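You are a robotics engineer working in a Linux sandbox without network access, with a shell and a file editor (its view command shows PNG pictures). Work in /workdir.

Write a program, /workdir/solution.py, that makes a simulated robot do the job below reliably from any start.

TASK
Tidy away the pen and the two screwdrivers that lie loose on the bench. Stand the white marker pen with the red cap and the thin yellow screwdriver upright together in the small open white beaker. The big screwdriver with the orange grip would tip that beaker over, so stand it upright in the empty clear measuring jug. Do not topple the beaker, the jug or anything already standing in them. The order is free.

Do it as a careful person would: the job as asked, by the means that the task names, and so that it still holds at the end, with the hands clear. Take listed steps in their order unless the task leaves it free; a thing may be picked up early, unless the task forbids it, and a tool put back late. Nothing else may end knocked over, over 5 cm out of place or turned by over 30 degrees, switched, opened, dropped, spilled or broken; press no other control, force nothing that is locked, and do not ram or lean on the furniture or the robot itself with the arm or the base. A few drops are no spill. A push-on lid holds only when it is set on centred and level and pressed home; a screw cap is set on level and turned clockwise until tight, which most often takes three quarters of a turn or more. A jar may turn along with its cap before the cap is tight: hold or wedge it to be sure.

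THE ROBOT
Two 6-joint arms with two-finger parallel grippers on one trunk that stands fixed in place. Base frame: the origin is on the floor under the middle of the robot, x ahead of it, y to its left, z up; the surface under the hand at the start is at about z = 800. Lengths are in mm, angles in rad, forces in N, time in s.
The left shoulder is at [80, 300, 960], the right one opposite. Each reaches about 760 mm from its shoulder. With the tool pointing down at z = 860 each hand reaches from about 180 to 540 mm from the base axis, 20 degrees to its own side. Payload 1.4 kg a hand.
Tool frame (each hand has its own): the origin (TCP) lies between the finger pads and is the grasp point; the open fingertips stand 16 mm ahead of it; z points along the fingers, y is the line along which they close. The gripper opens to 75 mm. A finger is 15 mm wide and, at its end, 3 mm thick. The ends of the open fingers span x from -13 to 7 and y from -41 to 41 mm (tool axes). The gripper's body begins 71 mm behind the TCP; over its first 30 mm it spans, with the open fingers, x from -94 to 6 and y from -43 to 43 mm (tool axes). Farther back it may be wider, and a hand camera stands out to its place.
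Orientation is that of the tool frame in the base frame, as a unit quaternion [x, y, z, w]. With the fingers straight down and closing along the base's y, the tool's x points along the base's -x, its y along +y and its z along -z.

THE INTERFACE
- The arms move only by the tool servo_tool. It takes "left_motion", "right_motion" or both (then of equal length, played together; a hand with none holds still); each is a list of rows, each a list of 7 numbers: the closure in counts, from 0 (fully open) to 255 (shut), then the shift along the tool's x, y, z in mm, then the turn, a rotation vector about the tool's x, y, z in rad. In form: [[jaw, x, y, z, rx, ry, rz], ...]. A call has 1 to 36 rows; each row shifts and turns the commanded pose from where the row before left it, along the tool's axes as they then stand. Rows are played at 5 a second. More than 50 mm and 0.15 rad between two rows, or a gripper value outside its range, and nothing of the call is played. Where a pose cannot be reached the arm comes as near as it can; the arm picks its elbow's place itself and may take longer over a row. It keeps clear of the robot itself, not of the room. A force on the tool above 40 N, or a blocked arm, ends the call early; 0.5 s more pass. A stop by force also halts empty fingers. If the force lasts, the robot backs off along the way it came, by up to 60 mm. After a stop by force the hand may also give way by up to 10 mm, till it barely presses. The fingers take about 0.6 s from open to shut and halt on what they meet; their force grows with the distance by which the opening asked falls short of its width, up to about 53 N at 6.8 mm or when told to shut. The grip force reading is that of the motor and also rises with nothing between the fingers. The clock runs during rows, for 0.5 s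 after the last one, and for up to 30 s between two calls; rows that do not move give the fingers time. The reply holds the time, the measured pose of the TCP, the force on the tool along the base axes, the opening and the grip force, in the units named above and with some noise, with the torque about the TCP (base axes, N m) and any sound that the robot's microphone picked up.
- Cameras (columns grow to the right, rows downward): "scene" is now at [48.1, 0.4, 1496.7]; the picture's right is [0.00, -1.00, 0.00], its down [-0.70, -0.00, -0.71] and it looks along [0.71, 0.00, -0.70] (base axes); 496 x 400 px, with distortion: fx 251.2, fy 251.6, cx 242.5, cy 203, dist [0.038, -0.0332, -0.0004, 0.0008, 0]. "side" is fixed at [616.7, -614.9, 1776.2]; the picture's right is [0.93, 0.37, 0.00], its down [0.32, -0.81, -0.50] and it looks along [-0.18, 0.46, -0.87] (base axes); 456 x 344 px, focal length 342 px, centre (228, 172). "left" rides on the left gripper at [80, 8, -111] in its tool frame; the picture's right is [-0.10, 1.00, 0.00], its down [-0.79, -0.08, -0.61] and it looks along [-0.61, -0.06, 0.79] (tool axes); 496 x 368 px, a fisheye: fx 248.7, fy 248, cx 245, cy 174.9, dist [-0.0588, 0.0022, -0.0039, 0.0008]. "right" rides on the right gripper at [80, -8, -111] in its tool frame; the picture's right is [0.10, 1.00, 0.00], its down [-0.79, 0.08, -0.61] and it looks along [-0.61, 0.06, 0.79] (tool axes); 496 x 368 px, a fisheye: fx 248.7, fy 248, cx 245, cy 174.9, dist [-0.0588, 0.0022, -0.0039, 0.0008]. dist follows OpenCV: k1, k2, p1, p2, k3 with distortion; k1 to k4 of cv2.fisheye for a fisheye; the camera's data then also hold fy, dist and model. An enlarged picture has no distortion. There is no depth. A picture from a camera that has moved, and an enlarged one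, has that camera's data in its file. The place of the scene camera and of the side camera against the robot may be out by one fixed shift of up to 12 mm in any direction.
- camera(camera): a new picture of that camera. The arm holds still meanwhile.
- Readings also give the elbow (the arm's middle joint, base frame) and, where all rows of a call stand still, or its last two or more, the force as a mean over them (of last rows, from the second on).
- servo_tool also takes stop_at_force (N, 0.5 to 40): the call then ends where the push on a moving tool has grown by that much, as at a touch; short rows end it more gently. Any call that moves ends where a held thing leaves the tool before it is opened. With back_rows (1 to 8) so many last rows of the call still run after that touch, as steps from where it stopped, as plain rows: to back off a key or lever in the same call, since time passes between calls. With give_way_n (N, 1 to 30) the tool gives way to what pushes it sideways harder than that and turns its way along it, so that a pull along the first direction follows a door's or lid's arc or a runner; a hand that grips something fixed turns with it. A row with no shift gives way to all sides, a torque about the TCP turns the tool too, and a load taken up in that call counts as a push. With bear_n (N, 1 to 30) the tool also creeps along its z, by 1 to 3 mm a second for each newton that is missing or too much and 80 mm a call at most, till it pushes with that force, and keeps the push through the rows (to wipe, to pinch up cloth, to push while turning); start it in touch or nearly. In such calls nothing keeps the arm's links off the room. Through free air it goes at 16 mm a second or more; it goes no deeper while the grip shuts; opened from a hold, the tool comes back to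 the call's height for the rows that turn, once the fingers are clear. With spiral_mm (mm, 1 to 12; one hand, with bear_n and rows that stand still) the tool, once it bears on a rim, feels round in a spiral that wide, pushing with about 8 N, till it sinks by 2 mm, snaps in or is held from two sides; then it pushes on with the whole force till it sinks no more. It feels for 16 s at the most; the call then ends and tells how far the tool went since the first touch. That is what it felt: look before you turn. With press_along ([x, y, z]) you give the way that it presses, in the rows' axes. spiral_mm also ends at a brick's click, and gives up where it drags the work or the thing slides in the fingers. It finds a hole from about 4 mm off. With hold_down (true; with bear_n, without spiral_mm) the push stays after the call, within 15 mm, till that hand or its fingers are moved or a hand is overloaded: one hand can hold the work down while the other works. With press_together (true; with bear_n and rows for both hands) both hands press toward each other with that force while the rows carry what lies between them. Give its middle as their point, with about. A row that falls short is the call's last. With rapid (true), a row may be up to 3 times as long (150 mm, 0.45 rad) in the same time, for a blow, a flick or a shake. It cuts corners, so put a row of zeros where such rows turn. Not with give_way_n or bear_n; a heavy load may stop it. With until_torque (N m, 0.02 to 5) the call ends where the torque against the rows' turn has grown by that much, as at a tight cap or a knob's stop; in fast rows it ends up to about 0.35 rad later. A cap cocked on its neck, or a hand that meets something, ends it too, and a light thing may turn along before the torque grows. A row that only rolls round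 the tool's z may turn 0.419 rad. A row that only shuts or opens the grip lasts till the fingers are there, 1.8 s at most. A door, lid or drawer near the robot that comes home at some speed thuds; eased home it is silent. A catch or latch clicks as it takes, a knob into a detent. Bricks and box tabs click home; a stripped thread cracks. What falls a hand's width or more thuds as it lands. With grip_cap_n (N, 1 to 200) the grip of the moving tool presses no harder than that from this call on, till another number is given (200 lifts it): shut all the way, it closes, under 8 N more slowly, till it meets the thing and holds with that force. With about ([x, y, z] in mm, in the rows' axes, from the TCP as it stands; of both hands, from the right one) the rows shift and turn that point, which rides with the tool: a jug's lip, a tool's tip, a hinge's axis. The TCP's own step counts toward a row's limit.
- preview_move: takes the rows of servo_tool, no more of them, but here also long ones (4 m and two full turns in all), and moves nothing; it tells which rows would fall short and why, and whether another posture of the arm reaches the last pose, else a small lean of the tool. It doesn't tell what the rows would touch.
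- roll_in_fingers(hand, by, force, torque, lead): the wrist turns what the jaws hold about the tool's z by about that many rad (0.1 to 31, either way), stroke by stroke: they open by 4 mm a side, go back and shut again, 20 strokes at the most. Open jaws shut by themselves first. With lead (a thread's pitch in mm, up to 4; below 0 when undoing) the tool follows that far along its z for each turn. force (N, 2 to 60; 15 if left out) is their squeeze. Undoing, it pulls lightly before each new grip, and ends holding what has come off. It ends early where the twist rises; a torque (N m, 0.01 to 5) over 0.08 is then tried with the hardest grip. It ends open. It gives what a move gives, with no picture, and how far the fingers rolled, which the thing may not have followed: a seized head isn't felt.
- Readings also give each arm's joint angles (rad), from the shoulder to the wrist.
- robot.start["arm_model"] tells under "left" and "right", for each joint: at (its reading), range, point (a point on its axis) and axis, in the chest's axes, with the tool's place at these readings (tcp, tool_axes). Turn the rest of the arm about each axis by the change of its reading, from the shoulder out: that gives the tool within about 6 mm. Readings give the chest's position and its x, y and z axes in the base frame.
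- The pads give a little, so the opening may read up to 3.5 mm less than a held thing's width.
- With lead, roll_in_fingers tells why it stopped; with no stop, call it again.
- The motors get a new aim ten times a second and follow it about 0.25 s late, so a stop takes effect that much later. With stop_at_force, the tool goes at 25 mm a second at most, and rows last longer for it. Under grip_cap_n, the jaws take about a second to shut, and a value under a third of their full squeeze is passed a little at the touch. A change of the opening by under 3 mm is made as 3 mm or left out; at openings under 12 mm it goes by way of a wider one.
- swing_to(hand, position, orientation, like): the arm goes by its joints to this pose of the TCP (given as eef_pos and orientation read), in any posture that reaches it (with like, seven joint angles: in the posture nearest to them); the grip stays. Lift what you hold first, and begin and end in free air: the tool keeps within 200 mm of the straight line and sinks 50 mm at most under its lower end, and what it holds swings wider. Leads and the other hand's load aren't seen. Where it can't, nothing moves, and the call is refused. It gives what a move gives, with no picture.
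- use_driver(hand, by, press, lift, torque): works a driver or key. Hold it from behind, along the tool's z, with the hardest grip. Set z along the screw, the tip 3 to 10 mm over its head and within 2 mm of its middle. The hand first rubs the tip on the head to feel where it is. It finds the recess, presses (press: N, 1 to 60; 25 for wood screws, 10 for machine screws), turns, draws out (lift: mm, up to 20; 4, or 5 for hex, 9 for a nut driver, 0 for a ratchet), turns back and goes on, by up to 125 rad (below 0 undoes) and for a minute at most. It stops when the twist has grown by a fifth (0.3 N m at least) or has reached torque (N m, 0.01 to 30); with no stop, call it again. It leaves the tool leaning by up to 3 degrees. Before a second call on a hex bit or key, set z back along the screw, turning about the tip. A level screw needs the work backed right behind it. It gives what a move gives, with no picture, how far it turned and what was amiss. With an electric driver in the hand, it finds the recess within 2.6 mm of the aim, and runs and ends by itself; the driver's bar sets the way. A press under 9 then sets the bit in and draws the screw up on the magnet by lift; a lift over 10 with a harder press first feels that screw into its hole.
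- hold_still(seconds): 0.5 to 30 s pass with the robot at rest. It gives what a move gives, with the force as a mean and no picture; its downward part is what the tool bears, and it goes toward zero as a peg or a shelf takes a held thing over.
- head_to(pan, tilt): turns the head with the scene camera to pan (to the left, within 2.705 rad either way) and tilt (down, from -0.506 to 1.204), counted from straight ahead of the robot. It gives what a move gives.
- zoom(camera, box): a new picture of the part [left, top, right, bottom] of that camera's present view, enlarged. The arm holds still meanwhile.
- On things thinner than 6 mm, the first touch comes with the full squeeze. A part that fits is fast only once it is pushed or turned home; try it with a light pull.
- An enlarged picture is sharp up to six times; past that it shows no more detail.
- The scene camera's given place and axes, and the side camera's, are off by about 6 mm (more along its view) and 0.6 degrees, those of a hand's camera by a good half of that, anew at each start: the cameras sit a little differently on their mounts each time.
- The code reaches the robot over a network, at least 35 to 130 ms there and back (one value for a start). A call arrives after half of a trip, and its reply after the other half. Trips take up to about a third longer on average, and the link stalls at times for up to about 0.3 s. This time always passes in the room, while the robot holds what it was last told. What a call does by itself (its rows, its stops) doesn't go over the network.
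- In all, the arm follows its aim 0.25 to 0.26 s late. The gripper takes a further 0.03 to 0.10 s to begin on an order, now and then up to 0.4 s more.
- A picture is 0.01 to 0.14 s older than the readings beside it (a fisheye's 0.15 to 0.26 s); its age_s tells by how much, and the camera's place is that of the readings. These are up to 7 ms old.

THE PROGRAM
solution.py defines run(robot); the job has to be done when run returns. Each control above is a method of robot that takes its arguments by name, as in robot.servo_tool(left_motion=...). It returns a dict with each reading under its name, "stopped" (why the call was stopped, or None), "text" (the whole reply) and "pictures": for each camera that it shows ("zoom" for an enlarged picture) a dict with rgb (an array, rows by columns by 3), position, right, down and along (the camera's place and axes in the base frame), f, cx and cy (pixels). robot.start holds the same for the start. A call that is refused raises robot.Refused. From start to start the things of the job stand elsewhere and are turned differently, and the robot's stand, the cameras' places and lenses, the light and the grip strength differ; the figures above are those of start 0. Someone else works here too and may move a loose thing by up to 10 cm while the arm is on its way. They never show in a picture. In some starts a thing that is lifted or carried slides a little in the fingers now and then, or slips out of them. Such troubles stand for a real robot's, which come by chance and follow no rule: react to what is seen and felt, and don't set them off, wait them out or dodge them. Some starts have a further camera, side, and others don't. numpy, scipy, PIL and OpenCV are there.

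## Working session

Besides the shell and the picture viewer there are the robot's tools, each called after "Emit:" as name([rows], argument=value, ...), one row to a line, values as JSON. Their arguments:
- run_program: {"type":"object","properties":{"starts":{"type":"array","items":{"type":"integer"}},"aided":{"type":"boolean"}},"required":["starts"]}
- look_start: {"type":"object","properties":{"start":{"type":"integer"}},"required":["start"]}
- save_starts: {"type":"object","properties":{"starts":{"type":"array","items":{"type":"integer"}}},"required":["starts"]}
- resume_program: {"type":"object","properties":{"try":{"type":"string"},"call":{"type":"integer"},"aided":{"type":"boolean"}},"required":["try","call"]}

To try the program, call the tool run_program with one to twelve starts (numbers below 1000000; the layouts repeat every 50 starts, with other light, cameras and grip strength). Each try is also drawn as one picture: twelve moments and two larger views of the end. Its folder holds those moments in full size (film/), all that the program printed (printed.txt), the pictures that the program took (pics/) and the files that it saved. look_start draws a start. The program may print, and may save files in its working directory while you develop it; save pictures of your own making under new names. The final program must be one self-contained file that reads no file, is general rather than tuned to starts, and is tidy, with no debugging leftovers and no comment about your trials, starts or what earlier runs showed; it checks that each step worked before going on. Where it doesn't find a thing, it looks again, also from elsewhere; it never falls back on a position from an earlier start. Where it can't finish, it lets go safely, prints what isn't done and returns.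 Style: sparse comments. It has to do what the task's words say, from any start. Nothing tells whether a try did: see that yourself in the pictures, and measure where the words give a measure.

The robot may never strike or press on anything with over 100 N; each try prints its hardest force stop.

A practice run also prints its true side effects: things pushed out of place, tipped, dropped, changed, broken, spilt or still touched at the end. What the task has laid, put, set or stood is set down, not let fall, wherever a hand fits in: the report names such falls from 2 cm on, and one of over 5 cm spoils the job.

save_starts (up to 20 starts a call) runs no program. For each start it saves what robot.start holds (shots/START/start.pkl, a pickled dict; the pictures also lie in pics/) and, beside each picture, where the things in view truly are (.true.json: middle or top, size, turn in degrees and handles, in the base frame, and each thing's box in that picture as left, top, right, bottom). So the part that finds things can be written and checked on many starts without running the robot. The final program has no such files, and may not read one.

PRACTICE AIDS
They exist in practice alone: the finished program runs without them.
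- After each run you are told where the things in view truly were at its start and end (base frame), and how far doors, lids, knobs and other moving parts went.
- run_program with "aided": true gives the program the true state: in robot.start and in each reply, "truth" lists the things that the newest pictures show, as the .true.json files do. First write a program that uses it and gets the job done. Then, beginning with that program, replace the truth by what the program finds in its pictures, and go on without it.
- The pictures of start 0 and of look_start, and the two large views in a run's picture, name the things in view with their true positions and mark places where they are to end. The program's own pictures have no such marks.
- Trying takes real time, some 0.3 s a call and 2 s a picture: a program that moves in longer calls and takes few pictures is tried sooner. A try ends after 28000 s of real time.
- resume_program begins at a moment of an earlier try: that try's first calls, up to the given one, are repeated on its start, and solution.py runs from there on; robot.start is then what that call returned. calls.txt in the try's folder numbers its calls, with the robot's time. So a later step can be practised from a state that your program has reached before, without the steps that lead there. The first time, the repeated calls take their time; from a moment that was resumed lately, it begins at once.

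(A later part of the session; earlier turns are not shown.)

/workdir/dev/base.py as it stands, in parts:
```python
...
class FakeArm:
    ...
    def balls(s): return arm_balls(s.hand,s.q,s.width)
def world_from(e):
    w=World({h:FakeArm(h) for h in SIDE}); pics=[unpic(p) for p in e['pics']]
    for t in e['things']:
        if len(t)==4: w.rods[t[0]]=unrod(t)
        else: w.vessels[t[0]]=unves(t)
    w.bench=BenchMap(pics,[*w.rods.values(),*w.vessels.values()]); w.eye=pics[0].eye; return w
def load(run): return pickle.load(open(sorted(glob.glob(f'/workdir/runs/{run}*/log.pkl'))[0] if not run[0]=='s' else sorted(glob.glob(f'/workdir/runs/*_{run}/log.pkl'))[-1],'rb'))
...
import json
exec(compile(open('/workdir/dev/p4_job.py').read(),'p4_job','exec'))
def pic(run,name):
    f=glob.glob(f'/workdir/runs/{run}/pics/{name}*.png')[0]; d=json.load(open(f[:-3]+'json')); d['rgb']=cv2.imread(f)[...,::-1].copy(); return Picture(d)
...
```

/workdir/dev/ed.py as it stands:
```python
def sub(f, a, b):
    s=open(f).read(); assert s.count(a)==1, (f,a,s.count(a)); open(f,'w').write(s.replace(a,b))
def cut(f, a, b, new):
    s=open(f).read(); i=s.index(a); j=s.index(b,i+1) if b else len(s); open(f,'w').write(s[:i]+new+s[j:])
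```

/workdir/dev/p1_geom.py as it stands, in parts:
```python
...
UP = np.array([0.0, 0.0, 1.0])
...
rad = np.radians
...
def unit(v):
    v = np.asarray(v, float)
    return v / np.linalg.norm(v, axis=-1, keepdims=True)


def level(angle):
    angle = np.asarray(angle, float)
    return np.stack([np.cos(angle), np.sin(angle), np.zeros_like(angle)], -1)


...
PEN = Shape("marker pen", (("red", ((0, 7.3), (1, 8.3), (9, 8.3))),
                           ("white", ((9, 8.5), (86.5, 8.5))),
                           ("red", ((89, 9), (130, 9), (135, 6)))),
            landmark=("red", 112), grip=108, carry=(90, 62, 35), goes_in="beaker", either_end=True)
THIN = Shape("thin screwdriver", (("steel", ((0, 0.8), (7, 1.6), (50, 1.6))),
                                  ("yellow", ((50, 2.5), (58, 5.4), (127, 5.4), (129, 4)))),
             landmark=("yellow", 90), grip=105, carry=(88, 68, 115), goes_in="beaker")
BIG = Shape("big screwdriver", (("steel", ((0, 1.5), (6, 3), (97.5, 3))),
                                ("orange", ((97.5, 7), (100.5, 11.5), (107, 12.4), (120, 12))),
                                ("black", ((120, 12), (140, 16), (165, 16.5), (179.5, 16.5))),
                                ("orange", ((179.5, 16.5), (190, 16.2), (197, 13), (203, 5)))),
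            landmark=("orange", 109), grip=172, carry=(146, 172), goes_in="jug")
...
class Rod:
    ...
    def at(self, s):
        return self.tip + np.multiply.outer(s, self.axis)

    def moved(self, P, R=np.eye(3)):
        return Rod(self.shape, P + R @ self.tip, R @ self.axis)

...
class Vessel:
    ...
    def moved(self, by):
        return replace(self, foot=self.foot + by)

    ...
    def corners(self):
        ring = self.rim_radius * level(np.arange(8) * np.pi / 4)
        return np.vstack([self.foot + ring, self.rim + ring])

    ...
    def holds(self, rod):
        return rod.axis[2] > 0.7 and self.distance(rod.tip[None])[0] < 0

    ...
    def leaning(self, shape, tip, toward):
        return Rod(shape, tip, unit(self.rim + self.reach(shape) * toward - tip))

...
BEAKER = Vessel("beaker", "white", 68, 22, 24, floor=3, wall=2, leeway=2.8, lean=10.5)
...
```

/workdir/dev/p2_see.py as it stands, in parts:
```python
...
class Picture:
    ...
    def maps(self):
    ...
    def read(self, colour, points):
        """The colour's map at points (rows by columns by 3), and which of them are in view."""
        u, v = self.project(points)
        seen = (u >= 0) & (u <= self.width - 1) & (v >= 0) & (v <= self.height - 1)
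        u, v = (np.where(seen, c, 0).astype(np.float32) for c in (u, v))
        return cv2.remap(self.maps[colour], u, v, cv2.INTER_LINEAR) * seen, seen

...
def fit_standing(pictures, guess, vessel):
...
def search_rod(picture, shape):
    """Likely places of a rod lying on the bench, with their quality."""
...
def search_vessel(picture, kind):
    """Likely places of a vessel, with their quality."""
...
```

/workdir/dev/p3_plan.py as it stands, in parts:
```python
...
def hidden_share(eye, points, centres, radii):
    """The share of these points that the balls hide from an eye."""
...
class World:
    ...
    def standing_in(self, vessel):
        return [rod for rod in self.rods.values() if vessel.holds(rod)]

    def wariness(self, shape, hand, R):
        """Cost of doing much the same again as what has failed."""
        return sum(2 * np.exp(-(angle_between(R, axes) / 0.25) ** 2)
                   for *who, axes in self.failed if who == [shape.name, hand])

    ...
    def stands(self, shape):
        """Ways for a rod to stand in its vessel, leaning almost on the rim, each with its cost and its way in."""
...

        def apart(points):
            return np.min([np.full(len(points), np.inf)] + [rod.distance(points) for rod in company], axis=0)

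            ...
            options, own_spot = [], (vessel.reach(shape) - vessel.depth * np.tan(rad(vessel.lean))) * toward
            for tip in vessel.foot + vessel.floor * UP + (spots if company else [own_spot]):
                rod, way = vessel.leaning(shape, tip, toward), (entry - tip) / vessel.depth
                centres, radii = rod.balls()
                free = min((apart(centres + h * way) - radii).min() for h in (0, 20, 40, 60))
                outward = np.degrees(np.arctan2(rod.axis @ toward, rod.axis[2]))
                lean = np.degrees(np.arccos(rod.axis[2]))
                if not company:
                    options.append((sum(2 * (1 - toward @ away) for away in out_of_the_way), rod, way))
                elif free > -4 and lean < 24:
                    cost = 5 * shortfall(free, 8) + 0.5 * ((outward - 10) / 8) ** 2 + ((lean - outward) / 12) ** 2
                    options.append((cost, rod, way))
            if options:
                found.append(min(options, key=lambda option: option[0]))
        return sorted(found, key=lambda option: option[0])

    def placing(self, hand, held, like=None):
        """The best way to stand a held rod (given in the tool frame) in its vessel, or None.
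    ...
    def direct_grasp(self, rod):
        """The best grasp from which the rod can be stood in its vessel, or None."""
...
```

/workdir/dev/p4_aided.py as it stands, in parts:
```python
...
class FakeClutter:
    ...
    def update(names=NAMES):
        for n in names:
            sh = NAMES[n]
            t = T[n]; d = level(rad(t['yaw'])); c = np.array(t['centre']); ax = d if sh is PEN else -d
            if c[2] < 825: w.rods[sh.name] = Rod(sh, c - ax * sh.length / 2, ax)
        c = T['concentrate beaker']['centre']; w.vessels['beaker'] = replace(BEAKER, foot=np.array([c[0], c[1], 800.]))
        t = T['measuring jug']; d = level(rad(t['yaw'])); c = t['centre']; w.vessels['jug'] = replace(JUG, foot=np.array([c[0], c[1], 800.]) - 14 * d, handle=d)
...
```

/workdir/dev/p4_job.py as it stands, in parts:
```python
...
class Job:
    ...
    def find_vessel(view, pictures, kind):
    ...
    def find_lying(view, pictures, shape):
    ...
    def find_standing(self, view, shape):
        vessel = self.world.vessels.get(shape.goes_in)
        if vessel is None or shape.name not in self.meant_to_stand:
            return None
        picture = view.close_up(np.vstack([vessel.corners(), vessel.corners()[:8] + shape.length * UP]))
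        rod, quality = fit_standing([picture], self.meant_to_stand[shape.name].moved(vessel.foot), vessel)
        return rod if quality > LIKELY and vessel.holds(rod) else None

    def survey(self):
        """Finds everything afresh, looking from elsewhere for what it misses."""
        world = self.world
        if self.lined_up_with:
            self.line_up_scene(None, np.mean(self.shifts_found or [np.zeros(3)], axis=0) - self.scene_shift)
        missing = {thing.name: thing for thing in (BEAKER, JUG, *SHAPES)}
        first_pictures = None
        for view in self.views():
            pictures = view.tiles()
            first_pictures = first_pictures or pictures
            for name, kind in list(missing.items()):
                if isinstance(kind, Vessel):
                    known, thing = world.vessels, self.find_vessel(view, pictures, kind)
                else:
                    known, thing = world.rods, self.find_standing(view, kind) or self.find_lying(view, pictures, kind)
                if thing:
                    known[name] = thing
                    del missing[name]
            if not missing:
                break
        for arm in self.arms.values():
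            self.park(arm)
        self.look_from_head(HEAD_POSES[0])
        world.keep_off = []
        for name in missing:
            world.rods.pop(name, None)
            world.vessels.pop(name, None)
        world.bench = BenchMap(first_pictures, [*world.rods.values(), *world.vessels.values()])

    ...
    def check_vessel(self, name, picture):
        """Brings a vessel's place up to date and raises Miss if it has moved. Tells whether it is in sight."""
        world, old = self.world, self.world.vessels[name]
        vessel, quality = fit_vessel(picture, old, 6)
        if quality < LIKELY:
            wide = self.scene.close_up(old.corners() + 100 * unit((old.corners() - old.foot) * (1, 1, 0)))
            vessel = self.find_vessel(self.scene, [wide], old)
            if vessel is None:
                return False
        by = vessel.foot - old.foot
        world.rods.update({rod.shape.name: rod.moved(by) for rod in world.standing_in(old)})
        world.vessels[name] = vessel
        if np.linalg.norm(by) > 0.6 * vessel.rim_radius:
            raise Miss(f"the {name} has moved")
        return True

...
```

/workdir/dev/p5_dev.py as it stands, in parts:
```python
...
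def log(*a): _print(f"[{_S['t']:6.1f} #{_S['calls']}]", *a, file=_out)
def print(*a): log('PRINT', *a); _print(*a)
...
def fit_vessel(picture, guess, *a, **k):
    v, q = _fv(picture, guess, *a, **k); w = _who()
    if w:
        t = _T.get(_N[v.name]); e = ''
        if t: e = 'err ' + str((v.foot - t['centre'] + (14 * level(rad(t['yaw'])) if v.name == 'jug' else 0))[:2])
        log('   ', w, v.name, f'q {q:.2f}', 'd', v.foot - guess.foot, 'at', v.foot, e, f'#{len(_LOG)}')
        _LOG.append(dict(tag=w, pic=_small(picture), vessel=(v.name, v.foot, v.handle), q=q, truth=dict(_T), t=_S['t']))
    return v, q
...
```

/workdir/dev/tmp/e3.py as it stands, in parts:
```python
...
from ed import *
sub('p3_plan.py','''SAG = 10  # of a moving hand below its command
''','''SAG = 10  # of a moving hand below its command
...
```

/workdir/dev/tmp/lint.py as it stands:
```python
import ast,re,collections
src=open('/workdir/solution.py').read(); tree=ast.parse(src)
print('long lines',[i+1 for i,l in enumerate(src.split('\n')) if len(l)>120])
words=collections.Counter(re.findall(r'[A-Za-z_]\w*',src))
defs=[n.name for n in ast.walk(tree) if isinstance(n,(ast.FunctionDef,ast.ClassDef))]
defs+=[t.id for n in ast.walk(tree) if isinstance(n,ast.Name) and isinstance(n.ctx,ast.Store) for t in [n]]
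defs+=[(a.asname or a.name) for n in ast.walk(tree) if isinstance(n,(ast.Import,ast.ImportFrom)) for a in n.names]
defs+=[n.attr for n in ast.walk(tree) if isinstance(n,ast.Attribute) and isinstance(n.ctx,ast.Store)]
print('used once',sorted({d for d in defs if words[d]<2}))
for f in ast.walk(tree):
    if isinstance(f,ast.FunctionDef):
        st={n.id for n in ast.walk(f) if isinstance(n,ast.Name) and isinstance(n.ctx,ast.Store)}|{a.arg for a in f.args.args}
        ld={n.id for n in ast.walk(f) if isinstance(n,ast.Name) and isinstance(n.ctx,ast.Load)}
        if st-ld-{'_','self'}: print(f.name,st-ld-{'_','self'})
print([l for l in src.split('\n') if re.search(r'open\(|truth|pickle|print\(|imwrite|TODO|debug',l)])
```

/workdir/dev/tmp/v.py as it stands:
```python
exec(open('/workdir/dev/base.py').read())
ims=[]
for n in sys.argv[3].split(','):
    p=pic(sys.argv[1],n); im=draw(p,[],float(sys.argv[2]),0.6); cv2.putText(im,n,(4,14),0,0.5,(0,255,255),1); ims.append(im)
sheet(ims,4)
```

View /workdir/dev/m1.png

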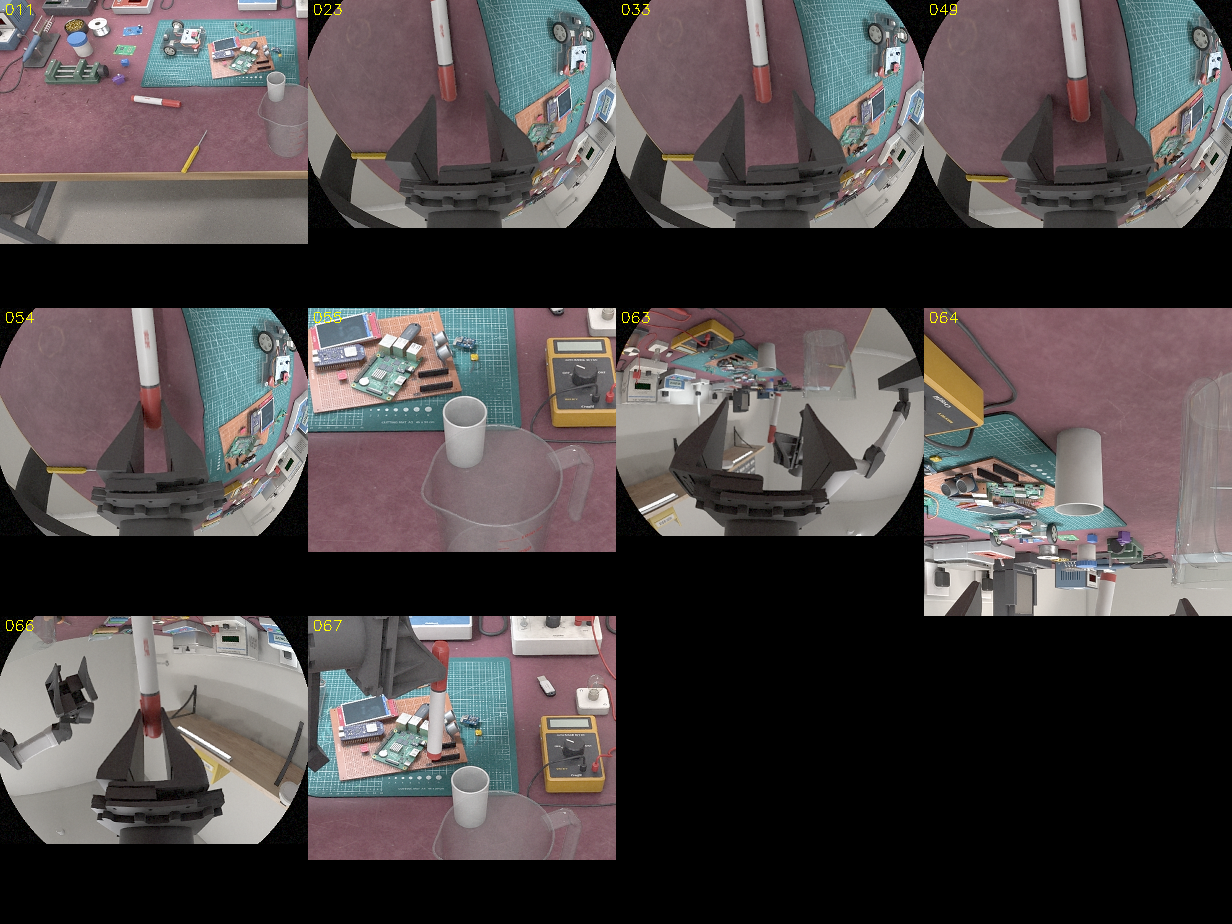

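```bash
cd /workdir/dev; python tmp/v.py 037_start2077 0.62 358,360,361,362,363,364,369,375,380,383,386,387,393,425,426; cat > tmp/r77.py <<'E'
exec(open('/workdir/dev/base.py').read())
R='037_start2077'
for n in ['358','359','367','368','373','374','378','379','383','386']:
    p=pic(R,n)
    print(n,'PEN',[(r.at(67).round(0).tolist(),round(float(q),2)) for r,q in search_rod(p,PEN)])
    print('   THIN',[(r.at(67).round(0).tolist(),round(float(q),2)) for r,q in search_rod(p,THIN)])
    print('   BEAKER',[(v.foot.round(0).tolist(),round(float(q),2)) for v,q in search_vessel(p,BEAKER)])
E
python tmp/r77.py
```

```text
358 PEN [([820.0, -45.0, 809.0], 0.36)]
   THIN [([755.0, -3.0, 805.0], 0.3)]
   BEAKER [([825.0, 580.0, 800.0], 0.37), ([871.0, 273.0, 800.0], 0.27), ([736.0, 159.0, 800.0], 0.3)]
359 PEN [([820.0, -44.0, 809.0], 0.37), ([720.0, -242.0, 809.0], 0.28)]
   THIN [([695.0, -171.0, 805.0], 0.27), ([772.0, -111.0, 805.0], 0.24), ([760.0, -572.0, 805.0], 0.22)]
   BEAKER [([872.0, -191.0, 800.0], 0.23), ([323.0, -402.0, 800.0], 0.24), ([248.0, -424.0, 800.0], 0.23)]
367 PEN []
   THIN []
   BEAKER [([829.0, 586.0, 800.0], 0.36), ([270.0, 697.0, 800.0], 0.3), ([252.0, 652.0, 800.0], 0.28)]
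368 PEN [([822.0, -51.0, 809.0], 0.39), ([710.0, -338.0, 809.0], 0.33)]
   THIN [([691.0, -126.0, 805.0], 0.27), ([772.0, -110.0, 805.0], 0.29), ([792.0, -13.0, 805.0], 0.23)]
   BEAKER [([737.0, 164.0, 800.0], 0.36), ([872.0, -190.0, 800.0], 0.23), ([886.0, 282.0, 800.0], 0.23)]
373 PEN [([703.0, -27.0, 809.0], 0.42), ([719.0, -246.0, 809.0], 0.28)]
   THIN [([693.0, -175.0, 805.0], 0.25), ([770.0, -115.0, 805.0], 0.2), ([777.0, 8.0, 805.0], 0.14)]
   BEAKER [([869.0, -195.0, 800.0], 0.29), ([868.0, 266.0, 800.0], 0.29), ([894.0, -303.0, 800.0], 0.34)]
374 PEN []
   THIN [([695.0, -565.0, 805.0], 0.18), ([774.0, -582.0, 805.0], 0.2)]
   BEAKER [([332.0, -801.0, 800.0], 0.38), ([206.0, -379.0, 800.0], 0.32), ([315.0, -762.0, 800.0], 0.32)]
378 PEN [([814.0, -47.0, 809.0], 0.37)]
   THIN [([753.0, -5.0, 805.0], 0.34)]
   BEAKER [([828.0, 577.0, 800.0], 0.35), ([739.0, 157.0, 800.0], 0.3), ([886.0, 278.0, 800.0], 0.26)]
379 PEN [([814.0, -46.0, 809.0], 0.36), ([723.0, -245.0, 809.0], 0.25)]
   THIN [([699.0, -174.0, 805.0], 0.36), ([759.0, -574.0, 805.0], 0.21), ([751.0, -5.0, 805.0], 0.34)]
   BEAKER [([897.0, -304.0, 800.0], 0.29), ([876.0, -193.0, 800.0], 0.23), ([703.0, -701.0, 800.0], 0.17)]
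383 PEN []
   THIN [([893.0, 586.0, 806.0], 0.15), ([693.0, -92.0, 809.0], 0.3)]
   BEAKER [([850.0, 532.0, 800.0], 0.29), ([282.0, 625.0, 800.0], 0.28), ([629.0, -6.0, 800.0], 0.26)]
386 PEN [([816.0, -153.0, 808.0], 0.29), ([651.0, -301.0, 813.0], 0.21), ([696.0, -57.0, 837.0], 0.29)]
   THIN [([687.0, -40.0, 805.0], 0.54), ([763.0, -96.0, 802.0], 0.44)]
   BEAKER [([623.0, 9.0, 800.0], 0.41), ([872.0, 545.0, 800.0], 0.28), ([791.0, 574.0, 800.0], 0.27)]
```

View /workdir/dev/m1.png

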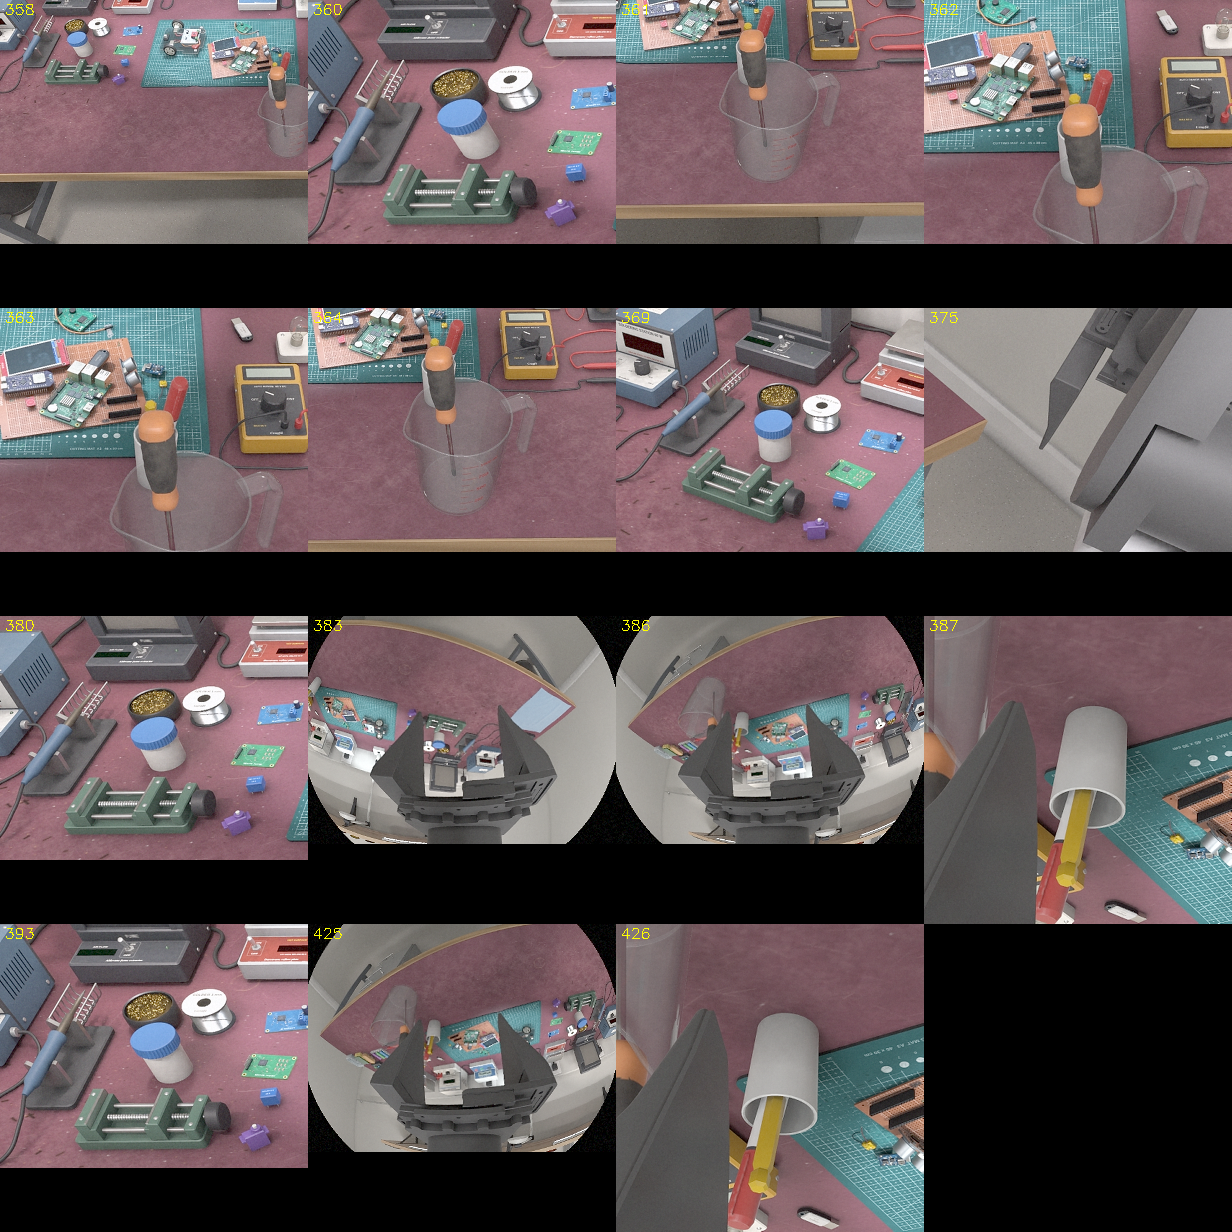

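```bash
cd /workdir/dev; cat > tmp/r77.py <<'E'
exec(open('/workdir/dev/base.py').read())
R='037_start2077'
old,q=fit_vessel(pic(R,'265'),replace(BEAKER,foot=np.array([645.,-9,800])),8); print('head, earlier',old.foot,q)
new,q=fit_vessel(pic(R,'387'),replace(BEAKER,foot=np.array([623.,9,800])),8); print('hand',new.foot,q)
for n,sh,to in (('362',PEN,-86),('363',THIN,179)):
    rod,q=fit_standing([pic(R,n)],old.leaning(sh,old.foot+3*UP,level(rad(to))),old)
    print(sh.name,round(q,2),rod.tip,'held by old',old.holds(rod),'by new',new.holds(rod))
E
python tmp/r77.py; ls /workdir/runs | grep -E "start(27|47|1027|1127|1227|1247|1147|77|97)$"; grep -n "map" p5_dev.py
```

```text
head, earlier [653.9  -7.5 800. ] 0.7975037
hand [622.2  10.6 800. ] 0.61376363
marker pen 0.67 [660.   -9.7 803. ] held by old True by new False
thin screwdriver 0.3 [660.7   4.8 803. ] held by old True by new False
019_start27
032_start47
84:    _LOG.append(dict(tag='map', pics=[_small(p) for p in pictures], t=_S['t'], things=[_pack(t) if isinstance(t, Rod) else (t.name, t.foot, t.handle) for t in things], truth=dict(_T)))
```

```bash
cd /workdir/dev; python - <<'E'
from ed import *
sub('p3_plan.py','''    def wariness(self, shape, hand, R):''','''    def note(self, thing):
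        """Notes where a rod or a vessel was seen. What stands in a vessel moves with it."""
        if isinstance(thing, Rod):
            self.rods[thing.shape.name] = thing
            return
        old = self.vessels.get(thing.name, thing)
        self.rods.update({rod.shape.name: rod.moved(thing.foot - old.foot) for rod in self.standing_in(old)})
        self.vessels[thing.name] = thing

    def wariness(self, shape, hand, R):''')
sub('p3_plan.py','''        def apart(points):
            return np.min(''','''        def hindrance(rod, toward):
            """Cost of leaning in the way of the next rod, or of the head's view of the other vessel."""
            centres, radii = rod.balls()
            hidden = sum(hidden_share(self.eye, other.corners(), centres + vessel.leeway * toward, radii)
                         for other in self.vessels.values() if other is not vessel)
            return sum(2 * (1 - toward @ away) for away in out_of_the_way) + 3 * hidden ** 2

        def apart(points):
            return np.min(''')
sub('p3_plan.py','''options.append((sum(2 * (1 - toward @ away) for away in out_of_the_way), rod, way))''','''options.append((hindrance(rod, toward), rod, way))''')
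sub('p4_job.py','''                    known, thing = world.vessels, self.find_vessel(view, pictures, kind)
                else:
                    known, thing = world.rods, self.find_standing(view, kind) or self.find_lying(view, pictures, kind)
                if thing:
                    known[name] = thing
''','''                    thing = self.find_vessel(view, pictures, kind)
                else:
                    thing = self.find_standing(view, kind) or self.find_lying(view, pictures, kind)
                if thing:
                    world.note(thing)
''')
sub('p4_job.py','''        world, old = self.world, self.world.vessels[name]
        vessel, quality''','''        old = self.world.vessels[name]
        vessel, quality''')
sub('p4_job.py','''        by = vessel.foot - old.foot
        world.rods.update({rod.shape.name: rod.moved(by) for rod in world.standing_in(old)})
        world.vessels[name] = vessel
        if np.linalg.norm(by) > 0.6 * vessel.rim_radius:''','''        self.world.note(vessel)
        if np.linalg.norm(vessel.foot - old.foot) > 0.6 * vessel.rim_radius:''')
E
cat p5_dev.py | sed -n 1,90p | grep -n -E "check_vessel|survey|note" ; cat > tmp/hid.py <<'E'
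exec(open('/workdir/dev/base.py').read())
import os
seen=set()
for f in sorted(glob.glob('/workdir/runs/0[1-3]*/log.pkl'))[::-1]:
    s=int(f.split('start')[1].split('/')[0])%50
    if s in seen: continue
    try: L=pickle.load(open(f,'rb')); maps=[e for e in L if e['tag']=='map']
    except Exception: continue
    if len(maps)<2: continue
    w=world_from(maps[-2])
    if BIG.name not in w.rods or len(w.vessels)<2 or w.rods[BIG.name].axis[2]>0.5: continue
    seen.add(s)
    hs=[hidden_share(w.eye,w.vessels['beaker'].corners(),r.balls()[0]+10*unit(r.axis*(1,1,0)),r.balls()[1]) for c,r,_ in w.stands(BIG)]
    if max(hs)<0.3: continue
    out=[]
    for mode in (0,1):
        ww=copy(w)
        if mode==0:
            st=w.stands; ww.stands=lambda sh,st=st:[(0,r,way) for c,r,way in st(sh)]
        g=ww.direct_grasp(w.rods[BIG.name])
        if g is None: out.append('none'); continue
        p=ww.placing(g.hand,g.held); r=p.rod.moved(w.vessels['jug'].foot)
        out.append(f"{g.hand} toward {np.degrees(np.arctan2(r.axis[1],r.axis[0])):.0f} cost {p.cost:.2f} hidden {hidden_share(w.eye,w.vessels['beaker'].corners(),r.balls()[0]+10*unit(r.axis*(1,1,0)),r.balls()[1]):.2f}")
    print(s,'max',round(max(hs),2),out,flush=True)
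print(len(seen))
E
timeout 560 python tmp/hid.py
```

```text
65:_trace(Job, 'survey', lambda s, r: f'left {[x.name for x in s.left_to_do()]} shift {s.scene_shift}')
45 max 0.88 ['right toward 0 cost 0.57 hidden 0.38', 'right toward -30 cost 0.94 hidden 0.00']
27 max 0.81 ['right toward 30 cost 0.65 hidden 0.81', 'right toward 0 cost 1.37 hidden 0.38']
9 max 0.31 ['right toward 0 cost 0.37 hidden 0.00', 'right toward 0 cost 0.37 hidden 0.00']
40
```

```bash
cd /workdir/dev; python - <<'E'
from ed import *
sub('p3_plan.py','+ 3 * hidden ** 2\n\n        def apart','+ 3 * hidden\n\n        def apart')
E
timeout 560 python tmp/hid.py; ./build.sh final; python tmp/lint.py; diff <(cat bak6/p1_geom.py bak6/p2_see.py bak6/p3_plan.py bak6/p4_job.py) ../solution.py
```

```text
45 max 0.88 ['right toward 0 cost 0.57 hidden 0.38', 'right toward -30 cost 0.94 hidden 0.00']
27 max 0.81 ['right toward 30 cost 0.65 hidden 0.81', 'right toward -30 cost 1.37 hidden 0.00']
9 max 0.31 ['right toward 0 cost 0.37 hidden 0.00', 'right toward 0 cost 0.37 hidden 0.00']
40
1707 ../solution.py
long lines []
used once ['run']
['            print(f"Setback: {setback}.")', '        print(f"Not done: the {shape.name} is not seen standing in the {shape.goes_in}.")', '        print("Done: the pen and the thin screwdriver stand in the beaker, the big screwdriver in the jug.")']
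924a925,933
>     def note(self, thing):
>         """Notes where a rod or a vessel was seen. What stands in a vessel moves with it."""
>         if isinstance(thing, Rod):
>             self.rods[thing.shape.name] = thing
>             return
>         old = self.vessels.get(thing.name, thing)
>         self.rods.update({rod.shape.name: rod.moved(thing.foot - old.foot) for rod in self.standing_in(old)})
>         self.vessels[thing.name] = thing
> 
977a987,993
>         def hindrance(rod, toward):
>             """Cost of leaning in the way of the next rod, or of the head's view of the other vessel."""
>             centres, radii = rod.balls()
>             hidden = sum(hidden_share(self.eye, other.corners(), centres + vessel.leeway * toward, radii)
>                          for other in self.vessels.values() if other is not vessel)
>             return sum(2 * (1 - toward @ away) for away in out_of_the_way) + 3 * hidden
> 
996c1012
<                     options.append((sum(2 * (1 - toward @ away) for away in out_of_the_way), rod, way))
---
>                     options.append((hindrance(rod, toward), rod, way))
1321c1337
<                     known, thing = world.vessels, self.find_vessel(view, pictures, kind)
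---
>                     thing = self.find_vessel(view, pictures, kind)
1323c1339
<                     known, thing = world.rods, self.find_standing(view, kind) or self.find_lying(view, pictures, kind)
---
>                     thing = self.find_standing(view, kind) or self.find_lying(view, pictures, kind)
1325c1341
<                     known[name] = thing
---
>                     world.note(thing)
1352c1368
<         world, old = self.world, self.world.vessels[name]
---
>         old = self.world.vessels[name]
1359,1362c1375,1376
<         by = vessel.foot - old.foot
<         world.rods.update({rod.shape.name: rod.moved(by) for rod in world.standing_in(old)})
<         world.vessels[name] = vessel
<         if np.linalg.norm(by) > 0.6 * vessel.rim_radius:
---
>         self.world.note(vessel)
>         if np.linalg.norm(vessel.foot - old.foot) > 0.6 * vessel.rim_radius:
```

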